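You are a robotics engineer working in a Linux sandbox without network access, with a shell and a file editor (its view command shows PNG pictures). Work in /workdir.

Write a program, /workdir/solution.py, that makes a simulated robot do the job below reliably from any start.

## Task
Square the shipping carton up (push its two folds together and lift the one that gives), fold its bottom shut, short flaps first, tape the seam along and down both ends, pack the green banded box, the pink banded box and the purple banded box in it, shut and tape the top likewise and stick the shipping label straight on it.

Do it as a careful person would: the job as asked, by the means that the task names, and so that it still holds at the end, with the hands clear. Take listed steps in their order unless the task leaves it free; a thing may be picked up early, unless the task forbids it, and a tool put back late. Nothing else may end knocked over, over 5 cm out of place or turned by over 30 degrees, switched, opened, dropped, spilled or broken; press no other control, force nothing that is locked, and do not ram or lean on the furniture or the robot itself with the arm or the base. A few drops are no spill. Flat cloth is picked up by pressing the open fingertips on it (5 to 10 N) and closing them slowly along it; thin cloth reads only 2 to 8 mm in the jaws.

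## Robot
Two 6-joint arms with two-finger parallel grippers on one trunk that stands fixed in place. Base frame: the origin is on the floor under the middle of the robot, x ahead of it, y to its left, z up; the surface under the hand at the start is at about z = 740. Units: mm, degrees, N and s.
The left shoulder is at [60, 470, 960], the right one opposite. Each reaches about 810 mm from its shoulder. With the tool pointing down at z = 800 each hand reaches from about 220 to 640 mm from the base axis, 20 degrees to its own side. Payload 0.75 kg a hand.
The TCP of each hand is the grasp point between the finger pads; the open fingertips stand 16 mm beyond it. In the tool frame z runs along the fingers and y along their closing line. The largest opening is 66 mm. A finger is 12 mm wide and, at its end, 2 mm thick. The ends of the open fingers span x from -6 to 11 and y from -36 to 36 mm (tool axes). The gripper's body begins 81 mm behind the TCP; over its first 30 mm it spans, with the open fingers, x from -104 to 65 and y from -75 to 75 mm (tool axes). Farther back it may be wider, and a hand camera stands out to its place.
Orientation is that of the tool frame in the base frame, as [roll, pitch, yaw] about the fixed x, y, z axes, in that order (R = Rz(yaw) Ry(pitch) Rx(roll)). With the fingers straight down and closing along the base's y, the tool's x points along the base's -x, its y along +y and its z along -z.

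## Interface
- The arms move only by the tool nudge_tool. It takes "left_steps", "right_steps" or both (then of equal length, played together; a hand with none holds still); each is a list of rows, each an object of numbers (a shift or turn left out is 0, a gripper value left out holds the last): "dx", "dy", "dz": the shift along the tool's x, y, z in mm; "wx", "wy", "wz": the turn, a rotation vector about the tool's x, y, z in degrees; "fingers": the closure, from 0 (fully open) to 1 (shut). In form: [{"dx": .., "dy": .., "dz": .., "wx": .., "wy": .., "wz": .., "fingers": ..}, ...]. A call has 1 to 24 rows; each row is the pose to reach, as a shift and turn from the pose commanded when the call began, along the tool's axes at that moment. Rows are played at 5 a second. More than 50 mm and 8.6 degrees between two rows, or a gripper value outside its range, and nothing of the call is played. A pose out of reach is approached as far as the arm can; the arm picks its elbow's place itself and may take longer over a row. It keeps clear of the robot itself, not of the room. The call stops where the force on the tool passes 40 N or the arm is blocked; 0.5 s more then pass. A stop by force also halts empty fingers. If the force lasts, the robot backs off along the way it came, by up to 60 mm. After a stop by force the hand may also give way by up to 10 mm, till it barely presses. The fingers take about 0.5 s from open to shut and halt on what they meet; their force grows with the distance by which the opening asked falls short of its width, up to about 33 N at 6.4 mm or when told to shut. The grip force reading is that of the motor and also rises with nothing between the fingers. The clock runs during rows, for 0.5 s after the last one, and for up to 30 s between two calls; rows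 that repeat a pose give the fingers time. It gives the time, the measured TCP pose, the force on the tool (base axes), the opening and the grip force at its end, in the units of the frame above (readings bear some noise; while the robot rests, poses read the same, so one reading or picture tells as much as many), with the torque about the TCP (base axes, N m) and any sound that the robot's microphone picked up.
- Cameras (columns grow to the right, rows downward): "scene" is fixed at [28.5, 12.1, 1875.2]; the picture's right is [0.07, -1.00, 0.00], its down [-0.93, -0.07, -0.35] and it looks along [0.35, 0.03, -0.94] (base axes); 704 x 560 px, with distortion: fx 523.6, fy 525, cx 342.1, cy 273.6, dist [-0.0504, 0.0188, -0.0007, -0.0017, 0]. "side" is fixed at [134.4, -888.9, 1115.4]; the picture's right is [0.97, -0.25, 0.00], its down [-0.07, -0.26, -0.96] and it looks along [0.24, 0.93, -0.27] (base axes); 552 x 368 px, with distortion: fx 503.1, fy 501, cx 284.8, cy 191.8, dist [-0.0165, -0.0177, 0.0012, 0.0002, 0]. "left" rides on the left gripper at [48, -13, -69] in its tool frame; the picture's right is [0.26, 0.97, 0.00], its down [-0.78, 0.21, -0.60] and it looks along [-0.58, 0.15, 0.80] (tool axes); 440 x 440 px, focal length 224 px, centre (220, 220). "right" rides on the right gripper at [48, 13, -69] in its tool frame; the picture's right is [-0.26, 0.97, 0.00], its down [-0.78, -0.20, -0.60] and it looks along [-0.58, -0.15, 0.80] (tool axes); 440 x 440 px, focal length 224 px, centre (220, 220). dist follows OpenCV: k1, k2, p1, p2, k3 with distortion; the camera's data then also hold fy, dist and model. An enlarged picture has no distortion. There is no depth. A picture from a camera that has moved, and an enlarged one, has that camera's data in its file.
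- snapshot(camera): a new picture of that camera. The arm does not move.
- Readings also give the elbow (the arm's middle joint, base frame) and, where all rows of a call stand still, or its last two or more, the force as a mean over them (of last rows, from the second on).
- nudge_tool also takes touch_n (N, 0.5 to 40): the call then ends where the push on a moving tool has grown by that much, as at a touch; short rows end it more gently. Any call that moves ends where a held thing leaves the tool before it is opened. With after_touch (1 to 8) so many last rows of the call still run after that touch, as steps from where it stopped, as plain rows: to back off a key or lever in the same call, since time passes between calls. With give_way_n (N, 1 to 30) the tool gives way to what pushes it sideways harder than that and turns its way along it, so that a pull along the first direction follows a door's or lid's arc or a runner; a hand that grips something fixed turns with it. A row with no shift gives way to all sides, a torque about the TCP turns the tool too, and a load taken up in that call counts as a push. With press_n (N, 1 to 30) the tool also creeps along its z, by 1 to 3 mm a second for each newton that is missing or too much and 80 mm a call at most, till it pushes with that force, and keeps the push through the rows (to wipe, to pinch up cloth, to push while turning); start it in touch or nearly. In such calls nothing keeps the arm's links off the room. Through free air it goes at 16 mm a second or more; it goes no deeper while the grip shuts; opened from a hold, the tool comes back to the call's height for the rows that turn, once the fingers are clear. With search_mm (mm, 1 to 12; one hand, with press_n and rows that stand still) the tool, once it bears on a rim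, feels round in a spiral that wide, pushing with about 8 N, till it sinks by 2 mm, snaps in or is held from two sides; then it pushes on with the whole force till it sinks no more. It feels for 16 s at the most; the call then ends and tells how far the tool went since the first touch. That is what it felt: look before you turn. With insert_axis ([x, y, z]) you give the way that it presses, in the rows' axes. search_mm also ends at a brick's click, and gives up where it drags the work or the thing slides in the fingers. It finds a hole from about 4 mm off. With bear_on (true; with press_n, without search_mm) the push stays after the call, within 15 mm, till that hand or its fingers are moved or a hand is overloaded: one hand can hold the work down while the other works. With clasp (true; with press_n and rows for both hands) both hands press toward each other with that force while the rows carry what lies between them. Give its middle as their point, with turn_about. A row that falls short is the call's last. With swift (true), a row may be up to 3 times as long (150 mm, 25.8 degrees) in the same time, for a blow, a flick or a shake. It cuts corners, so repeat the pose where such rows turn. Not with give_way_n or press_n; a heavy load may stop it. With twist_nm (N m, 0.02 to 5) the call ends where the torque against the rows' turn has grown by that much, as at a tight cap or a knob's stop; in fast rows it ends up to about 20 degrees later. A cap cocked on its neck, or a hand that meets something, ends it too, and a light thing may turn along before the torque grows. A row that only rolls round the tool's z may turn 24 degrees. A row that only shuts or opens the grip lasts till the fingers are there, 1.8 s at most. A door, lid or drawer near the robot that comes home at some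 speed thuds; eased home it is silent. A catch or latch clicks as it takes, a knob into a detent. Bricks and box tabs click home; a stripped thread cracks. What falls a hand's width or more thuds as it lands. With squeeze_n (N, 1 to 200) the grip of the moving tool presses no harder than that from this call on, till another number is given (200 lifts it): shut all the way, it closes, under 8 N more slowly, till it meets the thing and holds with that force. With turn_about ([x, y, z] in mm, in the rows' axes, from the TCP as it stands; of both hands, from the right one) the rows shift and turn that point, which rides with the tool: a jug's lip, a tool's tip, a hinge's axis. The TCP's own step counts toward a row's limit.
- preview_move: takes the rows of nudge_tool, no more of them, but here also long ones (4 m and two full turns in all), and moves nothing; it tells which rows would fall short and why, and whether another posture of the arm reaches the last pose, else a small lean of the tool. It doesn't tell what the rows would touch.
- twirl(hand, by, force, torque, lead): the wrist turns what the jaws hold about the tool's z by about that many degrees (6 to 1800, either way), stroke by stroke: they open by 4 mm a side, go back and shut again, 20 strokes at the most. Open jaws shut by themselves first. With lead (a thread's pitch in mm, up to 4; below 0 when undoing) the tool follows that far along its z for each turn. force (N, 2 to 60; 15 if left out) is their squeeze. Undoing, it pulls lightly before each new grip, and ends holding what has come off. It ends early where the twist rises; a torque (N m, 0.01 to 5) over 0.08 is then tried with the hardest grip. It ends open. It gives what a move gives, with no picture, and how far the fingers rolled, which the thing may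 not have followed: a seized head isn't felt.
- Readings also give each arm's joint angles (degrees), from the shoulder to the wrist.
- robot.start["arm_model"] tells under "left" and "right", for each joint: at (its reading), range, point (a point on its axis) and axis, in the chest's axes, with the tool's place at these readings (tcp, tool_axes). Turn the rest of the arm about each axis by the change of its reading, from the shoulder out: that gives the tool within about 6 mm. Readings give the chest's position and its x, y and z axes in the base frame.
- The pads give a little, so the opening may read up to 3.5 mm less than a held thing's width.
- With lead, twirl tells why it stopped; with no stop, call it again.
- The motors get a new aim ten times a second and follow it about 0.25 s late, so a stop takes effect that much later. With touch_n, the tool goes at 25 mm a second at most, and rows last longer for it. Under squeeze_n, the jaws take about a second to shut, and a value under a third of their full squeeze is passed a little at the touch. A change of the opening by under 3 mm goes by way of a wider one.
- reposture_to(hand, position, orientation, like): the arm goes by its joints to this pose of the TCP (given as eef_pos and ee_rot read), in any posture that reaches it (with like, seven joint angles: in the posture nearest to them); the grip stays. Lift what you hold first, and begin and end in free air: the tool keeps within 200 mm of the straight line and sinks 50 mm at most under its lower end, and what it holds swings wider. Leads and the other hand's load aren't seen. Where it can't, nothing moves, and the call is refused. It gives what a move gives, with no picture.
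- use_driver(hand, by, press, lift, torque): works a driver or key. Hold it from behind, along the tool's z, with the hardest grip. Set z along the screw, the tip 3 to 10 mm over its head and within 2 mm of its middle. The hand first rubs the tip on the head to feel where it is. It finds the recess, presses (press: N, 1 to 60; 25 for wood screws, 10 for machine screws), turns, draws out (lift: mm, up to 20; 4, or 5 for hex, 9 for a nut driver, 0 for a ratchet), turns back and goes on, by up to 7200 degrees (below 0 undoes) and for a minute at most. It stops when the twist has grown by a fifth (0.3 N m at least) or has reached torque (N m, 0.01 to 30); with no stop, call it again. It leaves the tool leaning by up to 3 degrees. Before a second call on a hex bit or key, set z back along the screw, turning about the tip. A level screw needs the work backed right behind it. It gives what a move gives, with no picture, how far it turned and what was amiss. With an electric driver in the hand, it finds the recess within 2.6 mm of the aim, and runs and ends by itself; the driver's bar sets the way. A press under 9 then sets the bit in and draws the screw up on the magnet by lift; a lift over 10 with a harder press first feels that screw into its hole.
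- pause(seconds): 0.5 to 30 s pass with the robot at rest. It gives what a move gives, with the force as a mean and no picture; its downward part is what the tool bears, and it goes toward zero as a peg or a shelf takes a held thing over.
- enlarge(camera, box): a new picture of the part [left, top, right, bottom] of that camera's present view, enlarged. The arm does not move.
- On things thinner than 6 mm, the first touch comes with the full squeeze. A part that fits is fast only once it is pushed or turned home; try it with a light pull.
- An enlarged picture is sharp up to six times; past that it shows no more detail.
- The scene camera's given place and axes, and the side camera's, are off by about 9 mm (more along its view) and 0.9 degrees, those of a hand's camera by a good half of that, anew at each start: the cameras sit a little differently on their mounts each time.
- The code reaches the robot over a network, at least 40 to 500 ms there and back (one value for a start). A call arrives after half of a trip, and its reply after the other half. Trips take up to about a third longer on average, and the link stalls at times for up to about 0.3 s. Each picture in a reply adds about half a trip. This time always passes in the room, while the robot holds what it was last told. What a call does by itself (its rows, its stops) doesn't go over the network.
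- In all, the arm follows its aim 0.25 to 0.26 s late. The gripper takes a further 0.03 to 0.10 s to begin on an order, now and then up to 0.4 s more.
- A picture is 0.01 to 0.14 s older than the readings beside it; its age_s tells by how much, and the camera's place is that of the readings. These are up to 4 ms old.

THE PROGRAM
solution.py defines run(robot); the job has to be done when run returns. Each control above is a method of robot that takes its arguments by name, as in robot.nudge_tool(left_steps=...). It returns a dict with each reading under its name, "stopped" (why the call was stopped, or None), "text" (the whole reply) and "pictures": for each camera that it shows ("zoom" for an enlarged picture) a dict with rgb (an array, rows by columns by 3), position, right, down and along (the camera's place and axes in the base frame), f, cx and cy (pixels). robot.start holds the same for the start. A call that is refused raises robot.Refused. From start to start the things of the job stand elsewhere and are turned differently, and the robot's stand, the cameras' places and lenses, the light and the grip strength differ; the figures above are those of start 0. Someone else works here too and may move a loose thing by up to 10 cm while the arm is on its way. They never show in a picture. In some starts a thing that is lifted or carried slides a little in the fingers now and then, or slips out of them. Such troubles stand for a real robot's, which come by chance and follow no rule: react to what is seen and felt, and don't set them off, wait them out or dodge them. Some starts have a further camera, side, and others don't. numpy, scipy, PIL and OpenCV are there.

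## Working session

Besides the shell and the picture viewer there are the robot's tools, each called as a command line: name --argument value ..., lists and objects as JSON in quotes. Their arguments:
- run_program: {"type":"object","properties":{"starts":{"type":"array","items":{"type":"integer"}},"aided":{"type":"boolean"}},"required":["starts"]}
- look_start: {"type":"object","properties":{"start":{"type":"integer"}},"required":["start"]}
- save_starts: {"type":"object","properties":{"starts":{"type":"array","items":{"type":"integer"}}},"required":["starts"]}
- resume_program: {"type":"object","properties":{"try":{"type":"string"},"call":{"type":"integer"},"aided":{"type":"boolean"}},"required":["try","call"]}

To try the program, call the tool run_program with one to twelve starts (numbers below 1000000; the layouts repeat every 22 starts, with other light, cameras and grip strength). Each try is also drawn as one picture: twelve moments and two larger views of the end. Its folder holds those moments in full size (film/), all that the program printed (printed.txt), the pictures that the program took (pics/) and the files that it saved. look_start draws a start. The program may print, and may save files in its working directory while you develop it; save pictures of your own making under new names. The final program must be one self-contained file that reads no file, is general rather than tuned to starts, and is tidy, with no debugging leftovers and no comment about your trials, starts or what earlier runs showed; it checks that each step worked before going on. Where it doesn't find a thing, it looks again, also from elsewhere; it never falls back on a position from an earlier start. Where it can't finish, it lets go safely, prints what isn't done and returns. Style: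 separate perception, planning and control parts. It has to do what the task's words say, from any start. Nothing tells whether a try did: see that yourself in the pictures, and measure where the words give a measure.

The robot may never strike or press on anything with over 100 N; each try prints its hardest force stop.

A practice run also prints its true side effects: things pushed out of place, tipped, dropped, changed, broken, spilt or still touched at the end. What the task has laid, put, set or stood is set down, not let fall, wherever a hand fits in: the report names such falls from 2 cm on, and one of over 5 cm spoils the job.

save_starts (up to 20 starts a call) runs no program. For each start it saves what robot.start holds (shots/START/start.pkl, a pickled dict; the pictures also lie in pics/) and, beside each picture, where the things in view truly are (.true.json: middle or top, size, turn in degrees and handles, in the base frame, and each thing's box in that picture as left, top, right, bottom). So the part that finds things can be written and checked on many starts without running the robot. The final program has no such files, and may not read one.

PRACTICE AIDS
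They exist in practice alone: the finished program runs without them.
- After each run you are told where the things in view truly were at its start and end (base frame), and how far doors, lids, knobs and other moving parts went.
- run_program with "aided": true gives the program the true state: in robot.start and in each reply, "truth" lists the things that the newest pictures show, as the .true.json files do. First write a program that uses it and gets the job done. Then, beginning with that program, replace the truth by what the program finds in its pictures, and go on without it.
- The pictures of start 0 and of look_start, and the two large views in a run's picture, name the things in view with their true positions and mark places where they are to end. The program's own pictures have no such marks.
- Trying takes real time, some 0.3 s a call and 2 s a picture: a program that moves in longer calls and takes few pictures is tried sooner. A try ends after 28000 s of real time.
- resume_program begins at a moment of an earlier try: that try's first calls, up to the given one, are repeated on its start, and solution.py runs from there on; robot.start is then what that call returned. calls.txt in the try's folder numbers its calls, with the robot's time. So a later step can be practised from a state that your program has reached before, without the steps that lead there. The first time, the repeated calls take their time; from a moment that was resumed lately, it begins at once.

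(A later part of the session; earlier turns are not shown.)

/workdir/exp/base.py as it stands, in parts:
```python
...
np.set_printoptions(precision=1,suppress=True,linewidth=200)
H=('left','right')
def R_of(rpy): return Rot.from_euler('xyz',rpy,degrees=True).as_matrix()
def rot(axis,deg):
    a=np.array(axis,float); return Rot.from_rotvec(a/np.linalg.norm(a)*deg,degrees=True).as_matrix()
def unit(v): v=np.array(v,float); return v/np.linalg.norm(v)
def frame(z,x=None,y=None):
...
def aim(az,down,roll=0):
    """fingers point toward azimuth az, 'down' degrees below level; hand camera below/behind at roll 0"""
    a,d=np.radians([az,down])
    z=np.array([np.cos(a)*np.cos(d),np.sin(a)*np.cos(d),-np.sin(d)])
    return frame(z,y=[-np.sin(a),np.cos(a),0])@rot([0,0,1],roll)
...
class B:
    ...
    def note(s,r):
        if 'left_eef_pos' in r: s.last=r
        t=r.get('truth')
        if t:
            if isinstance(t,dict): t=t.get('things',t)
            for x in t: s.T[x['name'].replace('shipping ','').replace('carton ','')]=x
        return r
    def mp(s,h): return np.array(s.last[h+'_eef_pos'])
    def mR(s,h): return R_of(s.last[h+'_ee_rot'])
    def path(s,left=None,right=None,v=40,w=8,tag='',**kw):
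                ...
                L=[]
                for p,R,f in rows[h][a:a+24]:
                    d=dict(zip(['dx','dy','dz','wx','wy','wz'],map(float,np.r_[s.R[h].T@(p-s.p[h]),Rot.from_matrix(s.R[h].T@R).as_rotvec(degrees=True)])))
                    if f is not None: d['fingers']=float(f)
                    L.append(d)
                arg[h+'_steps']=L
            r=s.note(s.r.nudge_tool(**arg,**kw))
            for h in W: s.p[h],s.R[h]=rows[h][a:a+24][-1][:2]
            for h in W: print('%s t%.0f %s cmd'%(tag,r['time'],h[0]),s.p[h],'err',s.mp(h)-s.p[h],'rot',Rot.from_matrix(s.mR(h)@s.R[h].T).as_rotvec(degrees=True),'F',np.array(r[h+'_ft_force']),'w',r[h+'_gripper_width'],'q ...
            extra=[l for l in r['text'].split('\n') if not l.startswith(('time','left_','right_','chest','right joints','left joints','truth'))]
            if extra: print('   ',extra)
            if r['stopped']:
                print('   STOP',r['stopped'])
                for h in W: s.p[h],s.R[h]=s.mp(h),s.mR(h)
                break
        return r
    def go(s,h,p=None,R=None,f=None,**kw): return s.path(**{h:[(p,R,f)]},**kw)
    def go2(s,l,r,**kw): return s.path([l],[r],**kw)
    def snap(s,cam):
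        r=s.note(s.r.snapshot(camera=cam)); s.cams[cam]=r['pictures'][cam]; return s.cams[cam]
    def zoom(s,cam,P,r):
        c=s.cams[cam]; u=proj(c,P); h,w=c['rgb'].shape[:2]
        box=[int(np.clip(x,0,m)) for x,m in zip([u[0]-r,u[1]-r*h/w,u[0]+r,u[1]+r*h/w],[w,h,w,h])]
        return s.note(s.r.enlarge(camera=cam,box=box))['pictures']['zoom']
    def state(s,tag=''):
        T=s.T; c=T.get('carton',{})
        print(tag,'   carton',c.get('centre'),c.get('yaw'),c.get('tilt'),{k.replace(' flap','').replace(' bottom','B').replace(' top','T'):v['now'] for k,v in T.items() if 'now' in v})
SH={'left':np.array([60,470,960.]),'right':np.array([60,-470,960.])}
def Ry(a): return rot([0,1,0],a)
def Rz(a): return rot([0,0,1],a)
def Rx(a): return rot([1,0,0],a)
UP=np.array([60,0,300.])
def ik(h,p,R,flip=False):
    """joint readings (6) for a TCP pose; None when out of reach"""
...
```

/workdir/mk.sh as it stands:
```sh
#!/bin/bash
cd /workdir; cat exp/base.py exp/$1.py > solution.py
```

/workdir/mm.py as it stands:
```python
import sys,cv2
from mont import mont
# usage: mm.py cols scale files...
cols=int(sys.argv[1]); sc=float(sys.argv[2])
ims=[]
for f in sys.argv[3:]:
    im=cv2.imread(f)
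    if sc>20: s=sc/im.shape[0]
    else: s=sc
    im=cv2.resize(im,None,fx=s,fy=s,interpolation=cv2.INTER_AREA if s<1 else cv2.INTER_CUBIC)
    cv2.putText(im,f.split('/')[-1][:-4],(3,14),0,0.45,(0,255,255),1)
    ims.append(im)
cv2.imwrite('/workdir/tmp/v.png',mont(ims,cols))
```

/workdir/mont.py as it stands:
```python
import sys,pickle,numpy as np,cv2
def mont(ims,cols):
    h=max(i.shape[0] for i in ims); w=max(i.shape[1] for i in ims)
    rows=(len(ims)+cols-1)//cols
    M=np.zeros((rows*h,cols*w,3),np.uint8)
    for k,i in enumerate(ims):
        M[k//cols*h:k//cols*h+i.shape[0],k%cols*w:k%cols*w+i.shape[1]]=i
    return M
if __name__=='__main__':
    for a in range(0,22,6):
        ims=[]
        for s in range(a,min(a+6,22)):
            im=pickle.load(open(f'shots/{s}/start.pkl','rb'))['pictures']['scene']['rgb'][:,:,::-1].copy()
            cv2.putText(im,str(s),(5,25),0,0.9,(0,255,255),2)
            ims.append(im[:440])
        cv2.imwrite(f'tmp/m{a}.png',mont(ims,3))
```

View /workdir/tmp/v.png

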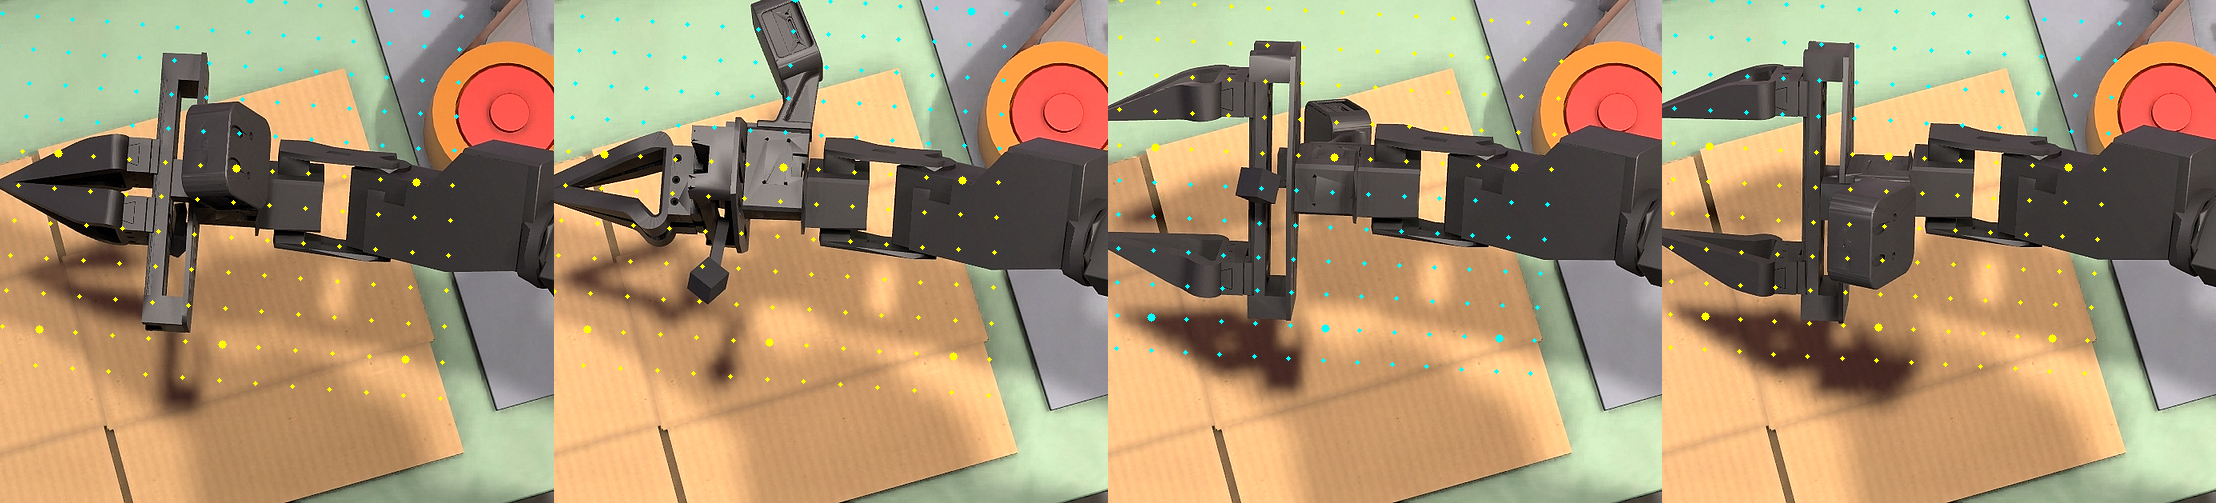

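```bash
cd /workdir
python3 - <<'E'
s=open('exp/base.py').read()
s=s.replace("H=('left','right')","H=('left','right')\n_L=[]\ndef log(*a):\n    if not _L: _L.append(open('log.txt','w',buffering=1))\n    print(*a,file=_L[0])")
s=s.replace("for h in W: print(","for h in W: log(").replace("if extra: print('   ',extra)","extra=[l[:150] for l in extra if not l.startswith('stops so far')]\n            if extra: log('   ',extra)\n            for h in W:\n                if h+' hand out of reach' in r['text']: s.p[h],s.R[h]=s.mp(h),s.mR(h)")
s=s.replace("                print('   STOP',r['stopped'])\n","").replace("print(tag,'   carton'","log(tag,'   carton'")
s=s.replace("{k.replace(' flap','').replace(' bottom','B').replace(' top','T'):v['now'] for k,v in T.items() if 'now' in v})","' '.join('%s=%.0f'%(k[0]+k.split()[1][0].upper()+('k' if k[0]=='b' else ''),v['now']) for k,v in sorted(T.items(),key=lambda kv:kv[0].split()[1:2]) if 'now' in v and k in s.fresh)); s.fresh=set()")
s=s.replace("for x in t: s.T[x['name'].replace('shipping ','').replace('carton ','')]=x","for x in t: n=x['name'].replace('shipping ','').replace('carton ',''); s.T[n]=x; s.fresh.add(n)").replace("s.T={}","s.T={}; s.fresh=set()")
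s=s.replace("'q',np.round(r[h+'_joint angles']).astype(int)[[0,1,3,4,5,6]])","'q',*np.round(r[h+'_joint angles']).astype(int)[[0,1,3,4,5,6]])")
s+='''
def tip(P,R): return np.array(P,float)-R[:,2]*16
'''
open('exp/base.py','w').write(s)
E
cat > exp/e2.py <<'E'
def run(robot):
    b=B(robot)
    X=378
    RL=aim(-90,88); RR=aim(90,88)
    b.go2((tip([X,290,950],RL),RL,0),(tip([X,-190,950],RR),RR,0))
    b.go2((tip([X,300,770],RL),),(tip([X,-187,770],RR),))
    b.go2((tip([X,300,730],RL),),(tip([X,-187,730],RR),),v=8)
    b.go('right',tip([X,-130,732],RR),v=6)
    b.snap('side'); b.snap('scene'); b.state()
    RR=aim(90,62)
    b.go('right',tip([X,-135,732],RR),RR,v=6,w=4)
    b.go2((tip([X,272,730],RL),),(tip([X,-110,732],RR),),v=4)
    b.snap('scene'); b.state()
    for a in (8,20,40,60,80,100):
        P=[X,43-152*np.cos(np.radians(a)),740+152*np.sin(np.radians(a))]
        b.go('right',tip(P,RR),v=6)
        b.snap('scene'); b.state(a)
        if a in(20,60,100): b.zoom('side',[X,50,800],130)
    b.go('right',b.p['right']+[0,-120,0],v=10)
    b.snap('scene'); b.state('rel')
    b.note(robot.pause(seconds=10))
    b.snap('scene'); b.state('10s')
    b.zoom('side',[X,50,800],130)
E
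./mk.sh e2
```

```text
(no output)
```

run_program --starts '[14]' --aided true

```text
start 14: the program ran to its end; ended at 42 s after 29 calls; force stops 3, the hardest at 40 N; side effects: none; picture: runs/007_start14/film.png
truly, at the start (base frame, mm): shipping carton middle [378.0, 113.0, 742.0], turned -90.0 degrees; green banded box middle [517.0, 448.0, 800.0], turned 81.0 degrees; shipping carton inside top [319.0, 113.0, 826.0], turned -90.0 degrees; pink banded box middle [418.0, 461.0, 800.0], turned 83.0 degrees; purple banded box middle [319.0, 473.0, 800.0], turned 85.0 degrees; shipping label middle [413.0, -417.0, 821.0], turned -90.0 degrees; shipping carton back bottom flap middle [271.0, -52.0, 751.0], turned to 0.0 degrees (shut 90.0, open 0.0); shipping carton back wall middle [378.0, -52.0, 751.0], turned to 178.0 degrees (shut 90.0, open 0.0); shipping carton right bottom flap middle [275.0, -90.0, 745.0], turned to -0.0 degrees (shut 90.0, open 0.0); shipping carton front bottom flap middle [271.0, 113.0, 742.0], turned to 0.0 degrees (shut 90.0, open 0.0); goods board middle [418.0, 461.0, 743.0], turned 83.0 degrees; shipping carton left bottom flap middle [275.0, 151.0, 749.0], turned to 0.0 degrees (shut 90.0, open 0.0); shipping carton right wall middle [378.0, -90.0, 745.0], turned to 2.0 degrees (shut 90.0, open 0.0); shipping carton left wall middle [378.0, 150.0, 749.0], turned to 2.0 degrees (shut 90.0, open 0.0); shipping carton back top flap middle [485.0, -52.0, 751.0], turned to 0.0 degrees (shut 90.0, open 0.0); shipping carton front top flap middle [485.0, 113.0, 742.0], turned to 0.0 degrees (shut 90.0, open 0.0)
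truly, at the end (base frame, mm): shipping carton middle [367.0, 156.0, 742.0], turned -87.0 degrees; green banded box middle [517.0, 448.0, 800.0], turned 81.0 degrees; shipping carton inside top [308.0, 153.0, 826.0], turned -87.0 degrees; pink banded box middle [418.0, 461.0, 800.0], turned 83.0 degrees; purple banded box middle [319.0, 473.0, 800.0], turned 85.0 degrees; shipping label middle [413.0, -417.0, 821.0], turned -90.0 degrees; shipping carton left wall middle [364.0, 194.0, 749.0], turned to 2.0 degrees (shut 90.0, open 0.0); shipping carton left top flap middle [467.0, 200.0, 749.0], turned to 0.0 degrees (shut 90.0, open 0.0); shipping carton right wall middle [379.0, -46.0, 745.0], turned to 2.0 degrees (shut 90.0, open 0.0); shipping carton back wall middle [376.0, -8.0, 751.0], turned to 178.0 degrees (shut 90.0, open 0.0); shipping carton front top flap middle [473.0, 163.0, 742.0], turned to 0.0 degrees (shut 90.0, open 0.0); shipping carton left bottom flap middle [262.0, 188.0, 749.0], turned to 0.0 degrees (shut 90.0, open 0.0); shipping carton right bottom flap middle [276.0, -52.0, 745.0], turned to -0.0 degrees (shut 90.0, open 0.0); goods board middle [418.0, 461.0, 743.0], turned 83.0 degrees; shipping carton back bottom flap middle [270.0, -15.0, 751.0], turned to 0.0 degrees (shut 90.0, open 0.0); shipping carton right top flap middle [481.0, -40.0, 745.0], turned to -0.0 degrees (shut 90.0, open 0.0)
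truly, parts that move: shipping carton back bottom flap turns from 90 (shut) to 0 (open) degrees: 0 at the start, 0 to 0 on the way, 0 at the end; shipping carton back wall turns from 90 (shut) to 0 (open) degrees: 178 at the start, 178 to 178 on the way, 178 at the end; shipping carton right bottom flap turns from 90 (shut) to 0 (open) degrees: -0 at the start, -0 to -0 on the way, -0 at the end; shipping carton front bottom flap turns from 90 (shut) to 0 (open) degrees: 0 at the start, 0 to 0 on the way, 0 at the end; shipping carton left bottom flap turns from 90 (shut) to 0 (open) degrees: 0 at the start, 0 to 0 on the way, 0 at the end; shipping carton right wall turns from 90 (shut) to 0 (open) degrees: 2 at the start, 2 to 2 on the way, 2 at the end; shipping carton left wall turns from 90 (shut) to 0 (open) degrees: 2 at the start, 2 to 2 on the way, 2 at the end; shipping carton back top flap turns from 90 (shut) to 0 (open) degrees: 0 at the start, 0 to 0 on the way, 0 at the end
```

```bash
cd /workdir; P=runs/007_start14; head -24 $P/log.txt | cut -c1-200; python3 mm.py 2 400 $(ls $P/pics/*side.png | tail -1) $(ls $P/pics/*scene.png | sed -n 3p)
```

```text
 t3 l cmd [378.  290.6 966. ] err [2.1 1.8 5.4] rot [ 0.1 -0.7  0.3] F [ 1.2 -0.8  4.3] w 66.0 q 28 3 104 1 72 -62
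 t3 r cmd [ 378.  -190.6  966. ] err [ 0.1  1.8 -4. ] rot [-0.2  0.5 -0.4] F [9.9 9.6 0.4] w 66.3 q 41 14 90 2 75 -49
 t5 l cmd [378.  300.6 786. ] err [4.2 0.  4.1] rot [-0.1 -0.8  0.1] F [ 1.9 -2.1  3.3] w 66.0 q 27 21 118 2 39 -65
 t5 r cmd [ 378.  -187.6  786. ] err [2.8 3.  6.9] rot [ 0.8 -0.3 -0. ] F [2.4 1.3 3.8] w 66.3 q 41 29 103 3 46 -51
 t6 l cmd [378.  300.6 746. ] err [ 5.1  0.1 10.8] rot [-0.2 -0.8  0. ] F [-5.4  3.1 27.6] w 66.0 q 27 26 119 3 33 -66
 t6 r cmd [ 378.  -187.6  746. ] err [ 2.9  4.2 12.8] rot [ 0.9 -0.4  0.1] F [-2.7 -3.8 18.3] w 66.3 q 41 34 103 3 41 -51
 t8 r cmd [ 378.  -130.6  748. ] err [  2.9 -51.6   9.9] rot [-0.8  1.2  1.1] F [5.8 4.2 3.9] w 66.3 q 41 35 100 2 45 -52
    ['stopped in row 6 (right hand): the force on the tool passed its limit at 40 N (the readings are from after the stop); the commanded pose is now the me']
    carton [377.0, 115.0, 745.0] -90.0 2 bBk=0 rB=-0 fB=0 lB=0 bTk=0 fT=0 lT=0 bWk=178 rW=2 lW=2
 t10 r cmd [ 378.  -142.5  746.1] err [  4.2 -36.6  13.5] rot [-16.5   0.4   2. ] F [-6.5 -4.6  0.6] w 66.3 q 38 33 106 16 36 -67
    ['stopped in row 5 (right hand): the force on the tool passed its limit at 40 N (the readings are from after the stop); the commanded pose is now the me']
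 t12 l cmd [378.  272.6 746. ] err [ 4.7 13.2 13.4] rot [-0.2 -1.1  0.1] F [-1.7  0.9 -0.5] w 66.0 q 29 27 117 2 34 -63
 t12 r cmd [ 378.  -117.5  746.1] err [ 10.6 -47.3  13.3] rot [-0.9  0.3  0.7] F [1.9 1.6 0.7] w 66.3 q 39 35 101 14 39 -64
    ['stopped in row 11 (right hand): the force on the tool passed its limit at 40 N (the readings are from after the stop); the commanded pose is now the m']
    carton [369.0, 131.0, 742.0] -86.0 0 bBk=0 rB=-0 lB=0 bTk=0 fT=0 lT=0 bWk=178 rW=2 lW=2
 t15 r cmd [ 378.  -115.   775.3] err [ 0.2 -2.4  1.1] rot [ 0.1 -0.2 -0.1] F [-8.4 -7.5  2.6] w 66.3 q 44 36 95 12 43 -57
8    carton [367.0, 156.0, 742.0] -87.0 0 bBk=0 rB=-0 lB=0 bTk=0 fT=0 lT=0 bWk=178 rW=2 lW=2
 t17 r cmd [ 378.  -107.3  806.1] err [ -1.3  -6.1 -10.9] rot [-1.   0.9 -0.2] F [ 0.1 -0.7 -7.4] w 66.3 q 45 35 93 11 48 -54
20    carton [367.0, 156.0, 742.0] -87.0 0 bBk=0 rB=-0 lB=0 bTk=0 fT=0 lT=0 bWk=178 rW=2 lW=2
 t20 r cmd [378.  -81.  851.8] err [ -1.6  -6.3 -11.9] rot [-1.1  0.9 -0.2] F [ 0.  -0.3 -7.5] w 66.3 q 47 33 85 10 57 -50
40    carton [367.0, 156.0, 742.0] -87.0 0 bBk=0 rB=-0 lB=0 bTk=0 fT=0 lT=0 rT=-0 bWk=178 rW=2 lW=2
 t22 r cmd [378.  -40.5 885.8] err [ 0.4 -2.3  0.3] rot [-0.1 -0.1 -0.1] F [ -8.9 -12.4  -0.3] w 66.3 q 50 35 72 8 66 -45
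60    carton [367.0, 156.0, 742.0] -87.0 0 bBk=0 rB=-0 lB=0 bTk=0 fT=0 lT=0 rT=-0 bWk=178 rW=2 lW=2
 t25 r cmd [378.    9.1 903.8] err [ 0.4 -3.5  0.5] rot [-0.2 -0.1 -0.1] F [-10.5 -15.2  -1.9] w 66.3 q 54 43 54 7 75 -40
```

View /workdir/tmp/v.png

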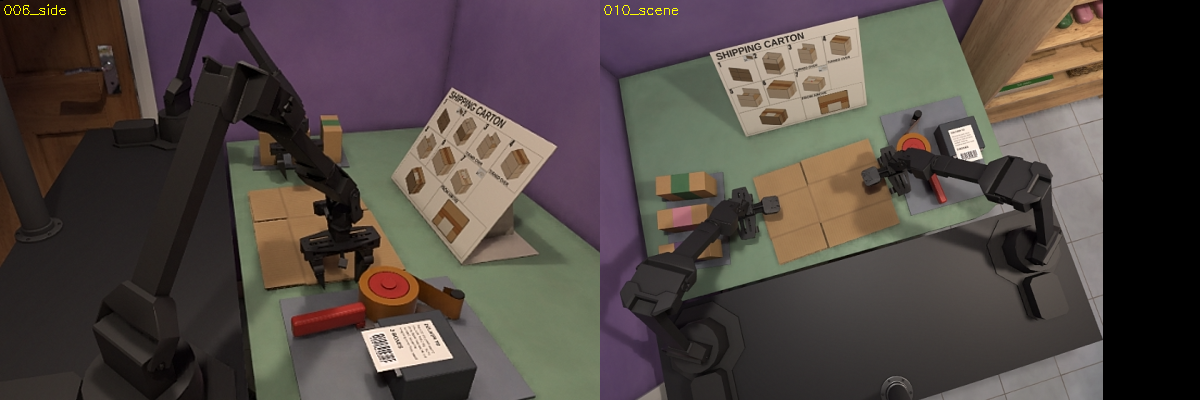

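```bash
cd /workdir
cat >> exp/base.py <<'E'
def fk(h,q):
    s=-1 if h=='left' else 1
    A=Rz(s*q[0])@Ry(q[1]); F=A@Ry(q[2]-90)
    R=F@Rx(s*q[3])@Ry(q[4])@Rx(s*q[5])@np.array([[0,0,1.],[0,1,0],[-1,0,0]])
    return SH[h]+A@UP+F[:,0]*300+200*R[:,2],R
LO=np.array([-175,-104,2,-175,-105,-175]); HI=np.array([175,70,178,175,126,175])
def okq(q,m=8): return q is not None and np.all(q>LO+m) and np.all(q<HI-m)
E
cat > exp/e4.py <<'E'
def run(robot):
    b=B(robot); rng=np.random.default_rng(1); D=[]
    park={'left':[250,520,1100],'right':[250,-520,1100]}
    b.go2((park['left'],aim(0,90)),(park['right'],aim(0,90)))
    for h in H:
        s=1 if h=='left' else -1
        n=0
        while n<26:
            p=np.array([rng.uniform(280,520),s*rng.uniform(-50,350),rng.uniform(960,1100)])
            R=aim(-s*rng.uniform(20,110),rng.uniform(30,90),rng.uniform(-90,90))
            c=p+R@[48,0,-69]; al=R@[-0.58,0.15*s,0.8]
            hit=c+al*(745-c[2])/al[2]
            if al[2]>-0.5 or np.linalg.norm(hit[:2]-[400,60])>170: continue
            rv=Rot.from_matrix(b.R[h].T@R).as_rotvec()
            Q=[ik(h,b.p[h]+(p-b.p[h])*t,b.R[h]@Rot.from_rotvec(rv*t).as_matrix()) for t in np.linspace(0,1,20)]
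            if not all(okq(q) and q[4]>15 and q[2]>25 for q in Q): continue
            b.go(h,p,R); n+=1
            r=b.note(robot.snapshot(camera=h)); c=dict(r['pictures'][h]); c.pop('rgb')
            D.append(dict(h=h,Q=np.array(Q),p=b.mp(h),R=b.mR(h),q=b.last[h+'_joint angles'],cam=c,truth=r['truth'],F=b.last[h+'_ft_force']))
        b.go(h,park[h],aim(0,90))
    r=robot.snapshot(camera='scene')
    pickle.dump((D,r['truth']),open('id.pkl','wb'))
E
./mk.sh e4; cd exp; python3 -c "
from base import *
p=[400,100,900];R=aim(-60,50,30)
for h in H: print(fk(h,ik(h,p,R))[0],np.abs(fk(h,ik(h,p,R))[1]-R).max())"
```

```text
[400. 100. 900.] 4.440892098500626e-16
Traceback (most recent call last):
  File "<string>", line 4, in <module>
    for h in H: print(fk(h,ik(h,p,R))[0],np.abs(fk(h,ik(h,p,R))[1]-R).max())
                      ~~^^^^^^^^^^^^^
  File "/workdir/exp/base.py", line 116, in fk
    A=Rz(s*q[0])@Ry(q[1]); F=A@Ry(q[2]-90)
           ~^^^
TypeError: 'NoneType' object is not subscriptable
```

run_program --starts '[14,9]' --aided true

```text
start 14: the program ran to its end; ended at 135 s after 108 calls; force stops 0; side effects: none; picture: runs/008_start14/film.png
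truly, at the start (base frame, mm): shipping carton middle [378.0, 113.0, 742.0], turned -90.0 degrees; green banded box middle [517.0, 448.0, 800.0], turned 81.0 degrees; shipping carton inside top [319.0, 113.0, 826.0], turned -90.0 degrees; pink banded box middle [418.0, 461.0, 800.0], turned 83.0 degrees; purple banded box middle [319.0, 473.0, 800.0], turned 85.0 degrees; shipping label middle [413.0, -417.0, 821.0], turned -90.0 degrees; shipping carton back bottom flap middle [271.0, -52.0, 751.0], turned to 0.0 degrees (shut 90.0, open 0.0); shipping carton back wall middle [378.0, -52.0, 751.0], turned to 178.0 degrees (shut 90.0, open 0.0); shipping carton right bottom flap middle [275.0, -90.0, 745.0], turned to -0.0 degrees (shut 90.0, open 0.0); shipping carton front bottom flap middle [271.0, 113.0, 742.0], turned to 0.0 degrees (shut 90.0, open 0.0); goods board middle [418.0, 461.0, 743.0], turned 83.0 degrees; shipping carton left bottom flap middle [275.0, 151.0, 749.0], turned to 0.0 degrees (shut 90.0, open 0.0); shipping carton right wall middle [378.0, -90.0, 745.0], turned to 2.0 degrees (shut 90.0, open 0.0); shipping carton left wall middle [378.0, 150.0, 749.0], turned to 2.0 degrees (shut 90.0, open 0.0); shipping carton back top flap middle [485.0, -52.0, 751.0], turned to 0.0 degrees (shut 90.0, open 0.0); shipping carton front top flap middle [485.0, 113.0, 742.0], turned to 0.0 degrees (shut 90.0, open 0.0)
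truly, at the end (base frame, mm): shipping carton middle [378.0, 113.0, 742.0], turned -90.0 degrees; green banded box middle [517.0, 448.0, 800.0], turned 81.0 degrees; shipping carton inside top [319.0, 113.0, 826.0], turned -90.0 degrees; pink banded box middle [418.0, 461.0, 800.0], turned 83.0 degrees; purple banded box middle [319.0, 473.0, 800.0], turned 85.0 degrees; shipping label middle [413.0, -417.0, 821.0], turned -90.0 degrees; label feeder middle [439.0, -417.0, 783.0], turned -90.0 degrees; goods board middle [418.0, 461.0, 743.0], turned 83.0 degrees; tape gun board middle [428.0, -347.0, 743.0], turned -90.0 degrees
truly, parts that move: shipping carton back bottom flap turns from 90 (shut) to 0 (open) degrees: 0 at the start, 0 to 0 on the way, 0 at the end; shipping carton back wall turns from 90 (shut) to 0 (open) degrees: 178 at the start, 178 to 178 on the way, 178 at the end; shipping carton right bottom flap turns from 90 (shut) to 0 (open) degrees: -0 at the start, -0 to -0 on the way, -0 at the end; shipping carton front bottom flap turns from 90 (shut) to 0 (open) degrees: 0 at the start, 0 to 0 on the way, 0 at the end; shipping carton left bottom flap turns from 90 (shut) to 0 (open) degrees: 0 at the start, 0 to 0 on the way, 0 at the end; shipping carton right wall turns from 90 (shut) to 0 (open) degrees: 2 at the start, 2 to 2 on the way, 2 at the end; shipping carton left wall turns from 90 (shut) to 0 (open) degrees: 2 at the start, 2 to 2 on the way, 2 at the end; shipping carton back top flap turns from 90 (shut) to 0 (open) degrees: 0 at the start, 0 to 0 on the way, 0 at the end

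start 9: the program ran to its end; ended at 131 s after 108 calls; force stops 0; side effects: none; picture: runs/008_start9/film.png
truly, at the start (base frame, mm): shipping carton middle [378.0, 113.0, 742.0], turned -90.0 degrees; green banded box middle [452.0, 533.0, 800.0], turned 173.0 degrees; shipping carton inside top [319.0, 113.0, 826.0], turned -90.0 degrees; pink banded box middle [443.0, 434.0, 800.0], turned 175.0 degrees; purple banded box middle [434.0, 334.0, 800.0], turned 177.0 degrees; shipping label middle [413.0, -417.0, 821.0], turned -90.0 degrees; shipping carton back bottom flap middle [271.0, -52.0, 751.0], turned to 0.0 degrees (shut 90.0, open 0.0); shipping carton back wall middle [378.0, -52.0, 751.0], turned to 178.0 degrees (shut 90.0, open 0.0); shipping carton right bottom flap middle [275.0, -90.0, 745.0], turned to -0.0 degrees (shut 90.0, open 0.0); shipping carton front bottom flap middle [271.0, 113.0, 742.0], turned to 0.0 degrees (shut 90.0, open 0.0); shipping carton right wall middle [378.0, -90.0, 745.0], turned to 2.0 degrees (shut 90.0, open 0.0); shipping carton left bottom flap middle [275.0, 151.0, 749.0], turned to 0.0 degrees (shut 90.0, open 0.0); shipping carton left wall middle [378.0, 150.0, 749.0], turned to 2.0 degrees (shut 90.0, open 0.0); shipping carton back top flap middle [485.0, -52.0, 751.0], turned to 0.0 degrees (shut 90.0, open 0.0); shipping carton front top flap middle [485.0, 113.0, 742.0], turned to 0.0 degrees (shut 90.0, open 0.0); shipping carton left top flap middle [481.0, 150.0, 749.0], turned to 0.0 degrees (shut 90.0, open 0.0)
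truly, at the end (base frame, mm): shipping carton middle [378.0, 113.0, 742.0], turned -90.0 degrees; green banded box middle [452.0, 533.0, 800.0], turned 173.0 degrees; shipping carton inside top [319.0, 113.0, 826.0], turned -90.0 degrees; pink banded box middle [443.0, 434.0, 800.0], turned 175.0 degrees; purple banded box middle [434.0, 334.0, 800.0], turned 177.0 degrees; shipping label middle [413.0, -417.0, 821.0], turned -90.0 degrees; label feeder middle [439.0, -417.0, 783.0], turned -90.0 degrees; goods board middle [443.0, 434.0, 743.0], turned 175.0 degrees; tape gun board middle [428.0, -347.0, 743.0], turned -90.0 degrees
truly, parts that move: shipping carton back bottom flap turns from 90 (shut) to 0 (open) degrees: 0 at the start, 0 to 0 on the way, 0 at the end; shipping carton back wall turns from 90 (shut) to 0 (open) degrees: 178 at the start, 178 to 178 on the way, 178 at the end; shipping carton right bottom flap turns from 90 (shut) to 0 (open) degrees: -0 at the start, -0 to -0 on the way, -0 at the end; shipping carton front bottom flap turns from 90 (shut) to 0 (open) degrees: 0 at the start, 0 to 0 on the way, 0 at the end; shipping carton right wall turns from 90 (shut) to 0 (open) degrees: 2 at the start, 2 to 2 on the way, 2 at the end; shipping carton left bottom flap turns from 90 (shut) to 0 (open) degrees: 0 at the start, 0 to 0 on the way, 0 at the end; shipping carton left wall turns from 90 (shut) to 0 (open) degrees: 2 at the start, 2 to 2 on the way, 2 at the end; shipping carton back top flap turns from 90 (shut) to 0 (open) degrees: 0 at the start, 0 to 0 on the way, 0 at the end
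```

```bash
cd /workdir/exp; cat > a1.py <<'E'
from base import *
from scipy.optimize import least_squares
import itertools,sys
def corners(t):
    n=t['name']; c=np.array(t.get('centre',[0,0,0]))
    if 'size' in t and 'centre' in t and ('banded' in n or 'board' in n or 'label' in n):
        return c+(np.array(list(itertools.product((-.5,.5),repeat=3)))*t['size'])@Rz(t['yaw']).T
    if 'flap' in n or 'wall' in n:
        L=165 if ('left' in n or 'right' in n) else 240
        if 'wall' in n: sz=[129,L,3.5]
        else: sz=[(82 if L==240 else 74),L-6,3.5]
        return c+(np.array(list(itertools.product((-.5,.5),repeat=3)))*sz)
def solve(d):
    c=d['cam']; R0=np.c_[c['right'],c['down'],c['along']]; p0=c['position']
    items=[(corners(t),np.array(t['box'])) for t in d['truth'] if 'box' in t and corners(t) is not None]
    def res(x):
        R=Rot.from_rotvec(x[3:],degrees=True).as_matrix()@R0; p=p0+x[:3]; out=[]
        for C,bx in items:
            if bx.min()<=0 or bx.max()>=440: continue
            P=(C-p)@R; u=c['f']*P[:,:2]/P[:,2:]+220
            out+=list(np.r_[u.min(0)-.5,u.max(0)+.5]-bx)
        return np.array(out)
    if len(res(np.zeros(6)))<20: return None
    r=least_squares(res,np.zeros(6),loss='soft_l1')
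    return r.x,np.median(np.abs(r.fun)),len(r.fun)
for run in ('008_start14','008_start9'):
    D,T=pickle.load(open(f'../runs/{run}/id.pkl','rb'))
    out=[]
    for d in D:
        h=d['h']; q=ik(h,d['p'],d['R']); Q=d['Q']
        s=solve(d)
        d['s']=s
        if s is None: continue
        x=s[0]; dR=Rot.from_rotvec(x[3:],degrees=True).as_matrix()
        dp=d['cam']['position']+x[:3]+dR@(d['p']-d['cam']['position'])-d['p']
        if run.endswith('14'): print(h[0],np.round(Q[-1]).astype(int),'dir',np.sign(np.round(Q[-1]-Q[-4])).astype(int),'e',q-Q[-1],'| dp',dp,'rot(tool)',d['R'].T@x[3:],'%.1f'%s[1],s[2])
    pickle.dump(D,open(f'../tmp/{run}.pkl','wb'))
E
python3 a1.py | sed 's/  */ /g' | awk 'NR%2==0'
```

```text
(no output)
```

```bash
cd /workdir/exp; python3 - <<'E'
import pickle
D,T=pickle.load(open('../runs/008_start14/id.pkl','rb'))
print(len(D)); print([ (t['name'],t.get('box')) for t in D[0]['truth']]); print(D[0]['truth'][-1])
E
ls ../runs/008_start14/pics | head
```

```text
52
[('green banded box', None), ('shipping carton inside', None), ('pink banded box', None), ('purple banded box', None), ('shipping label', None), ('shipping carton left wall', None), ('shipping carton left bottom flap', None), ('shipping carton left top flap', None), ('shipping carton front bottom flap', None), ('shipping carton front top flap', None), ('shipping carton back wall', None), ('shipping carton back bottom flap', None), ('shipping carton back top flap', None), ('shipping carton right wall', None), ('shipping carton right bottom flap', None), ('goods board', None)]
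{'name': 'goods board', 'centre': [418.0, 461.0, 743.0], 'size': [190.0, 300.0, 6.0], 'yaw': 83.0, 'tilt': 0, 'foot_top_z': [740.0, 746.0]}
000_left.json
000_left.png
000_right.json
000_right.png
000_scene.json
000_scene.png
000_side.json
000_side.png
004_left.json
004_left.png
```

```bash
cd /workdir/exp; cat > a2.py <<'E'
from base import *
import glob
from scipy.optimize import least_squares
from scipy.ndimage import map_coordinates,gaussian_filter
def load(f):
    c=json.load(open(f[:-4]+'.json')); c={k:(np.array(v) if isinstance(v,list) else v) for k,v in c.items()}; c['rgb']=cv2.imread(f)[:,:,::-1]; return c
def rect(c,x0,x1,y0,y1,z,s):
    X,Y=np.meshgrid(np.arange(x1,x0,-1/s),np.arange(y1,y0,-1/s),indexing='ij')
    P=np.stack([X,Y,X*0+z],-1)-c['position']; d=P@c['along']
    return cv2.remap(np.ascontiguousarray(c['rgb'][:,:,::-1]),(c['cx']+c['f']*(P@c['right'])/d-.5).astype('f'),(c['cy']+c['f']*(P@c['down'])/d-.5).astype('f'),cv2.INTER_CUBIC)
if __name__=='__main__':
    c=load('../runs/003_start8/pics/005_zoom.png')
    # carton frame
    R=Rz(13); o=np.array([378,106,0])+R@[0,-82.5,0]
    c2=dict(c); c2['position']=R.T@(c['position']-o)
    for k in('right','down','along'): c2[k]=R.T@c[k]
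    im=rect(c2,-190,190,-240,240,751,2.5)
    for x in range(-180,181,20): cv2.line(im,(0,int((190-x)*2.5)),(12,int((190-x)*2.5)),(0,0,255)); 
    cv2.imwrite('../tmp/v.png',im)
E
python3 a2.py
```

```text
(no output)
```

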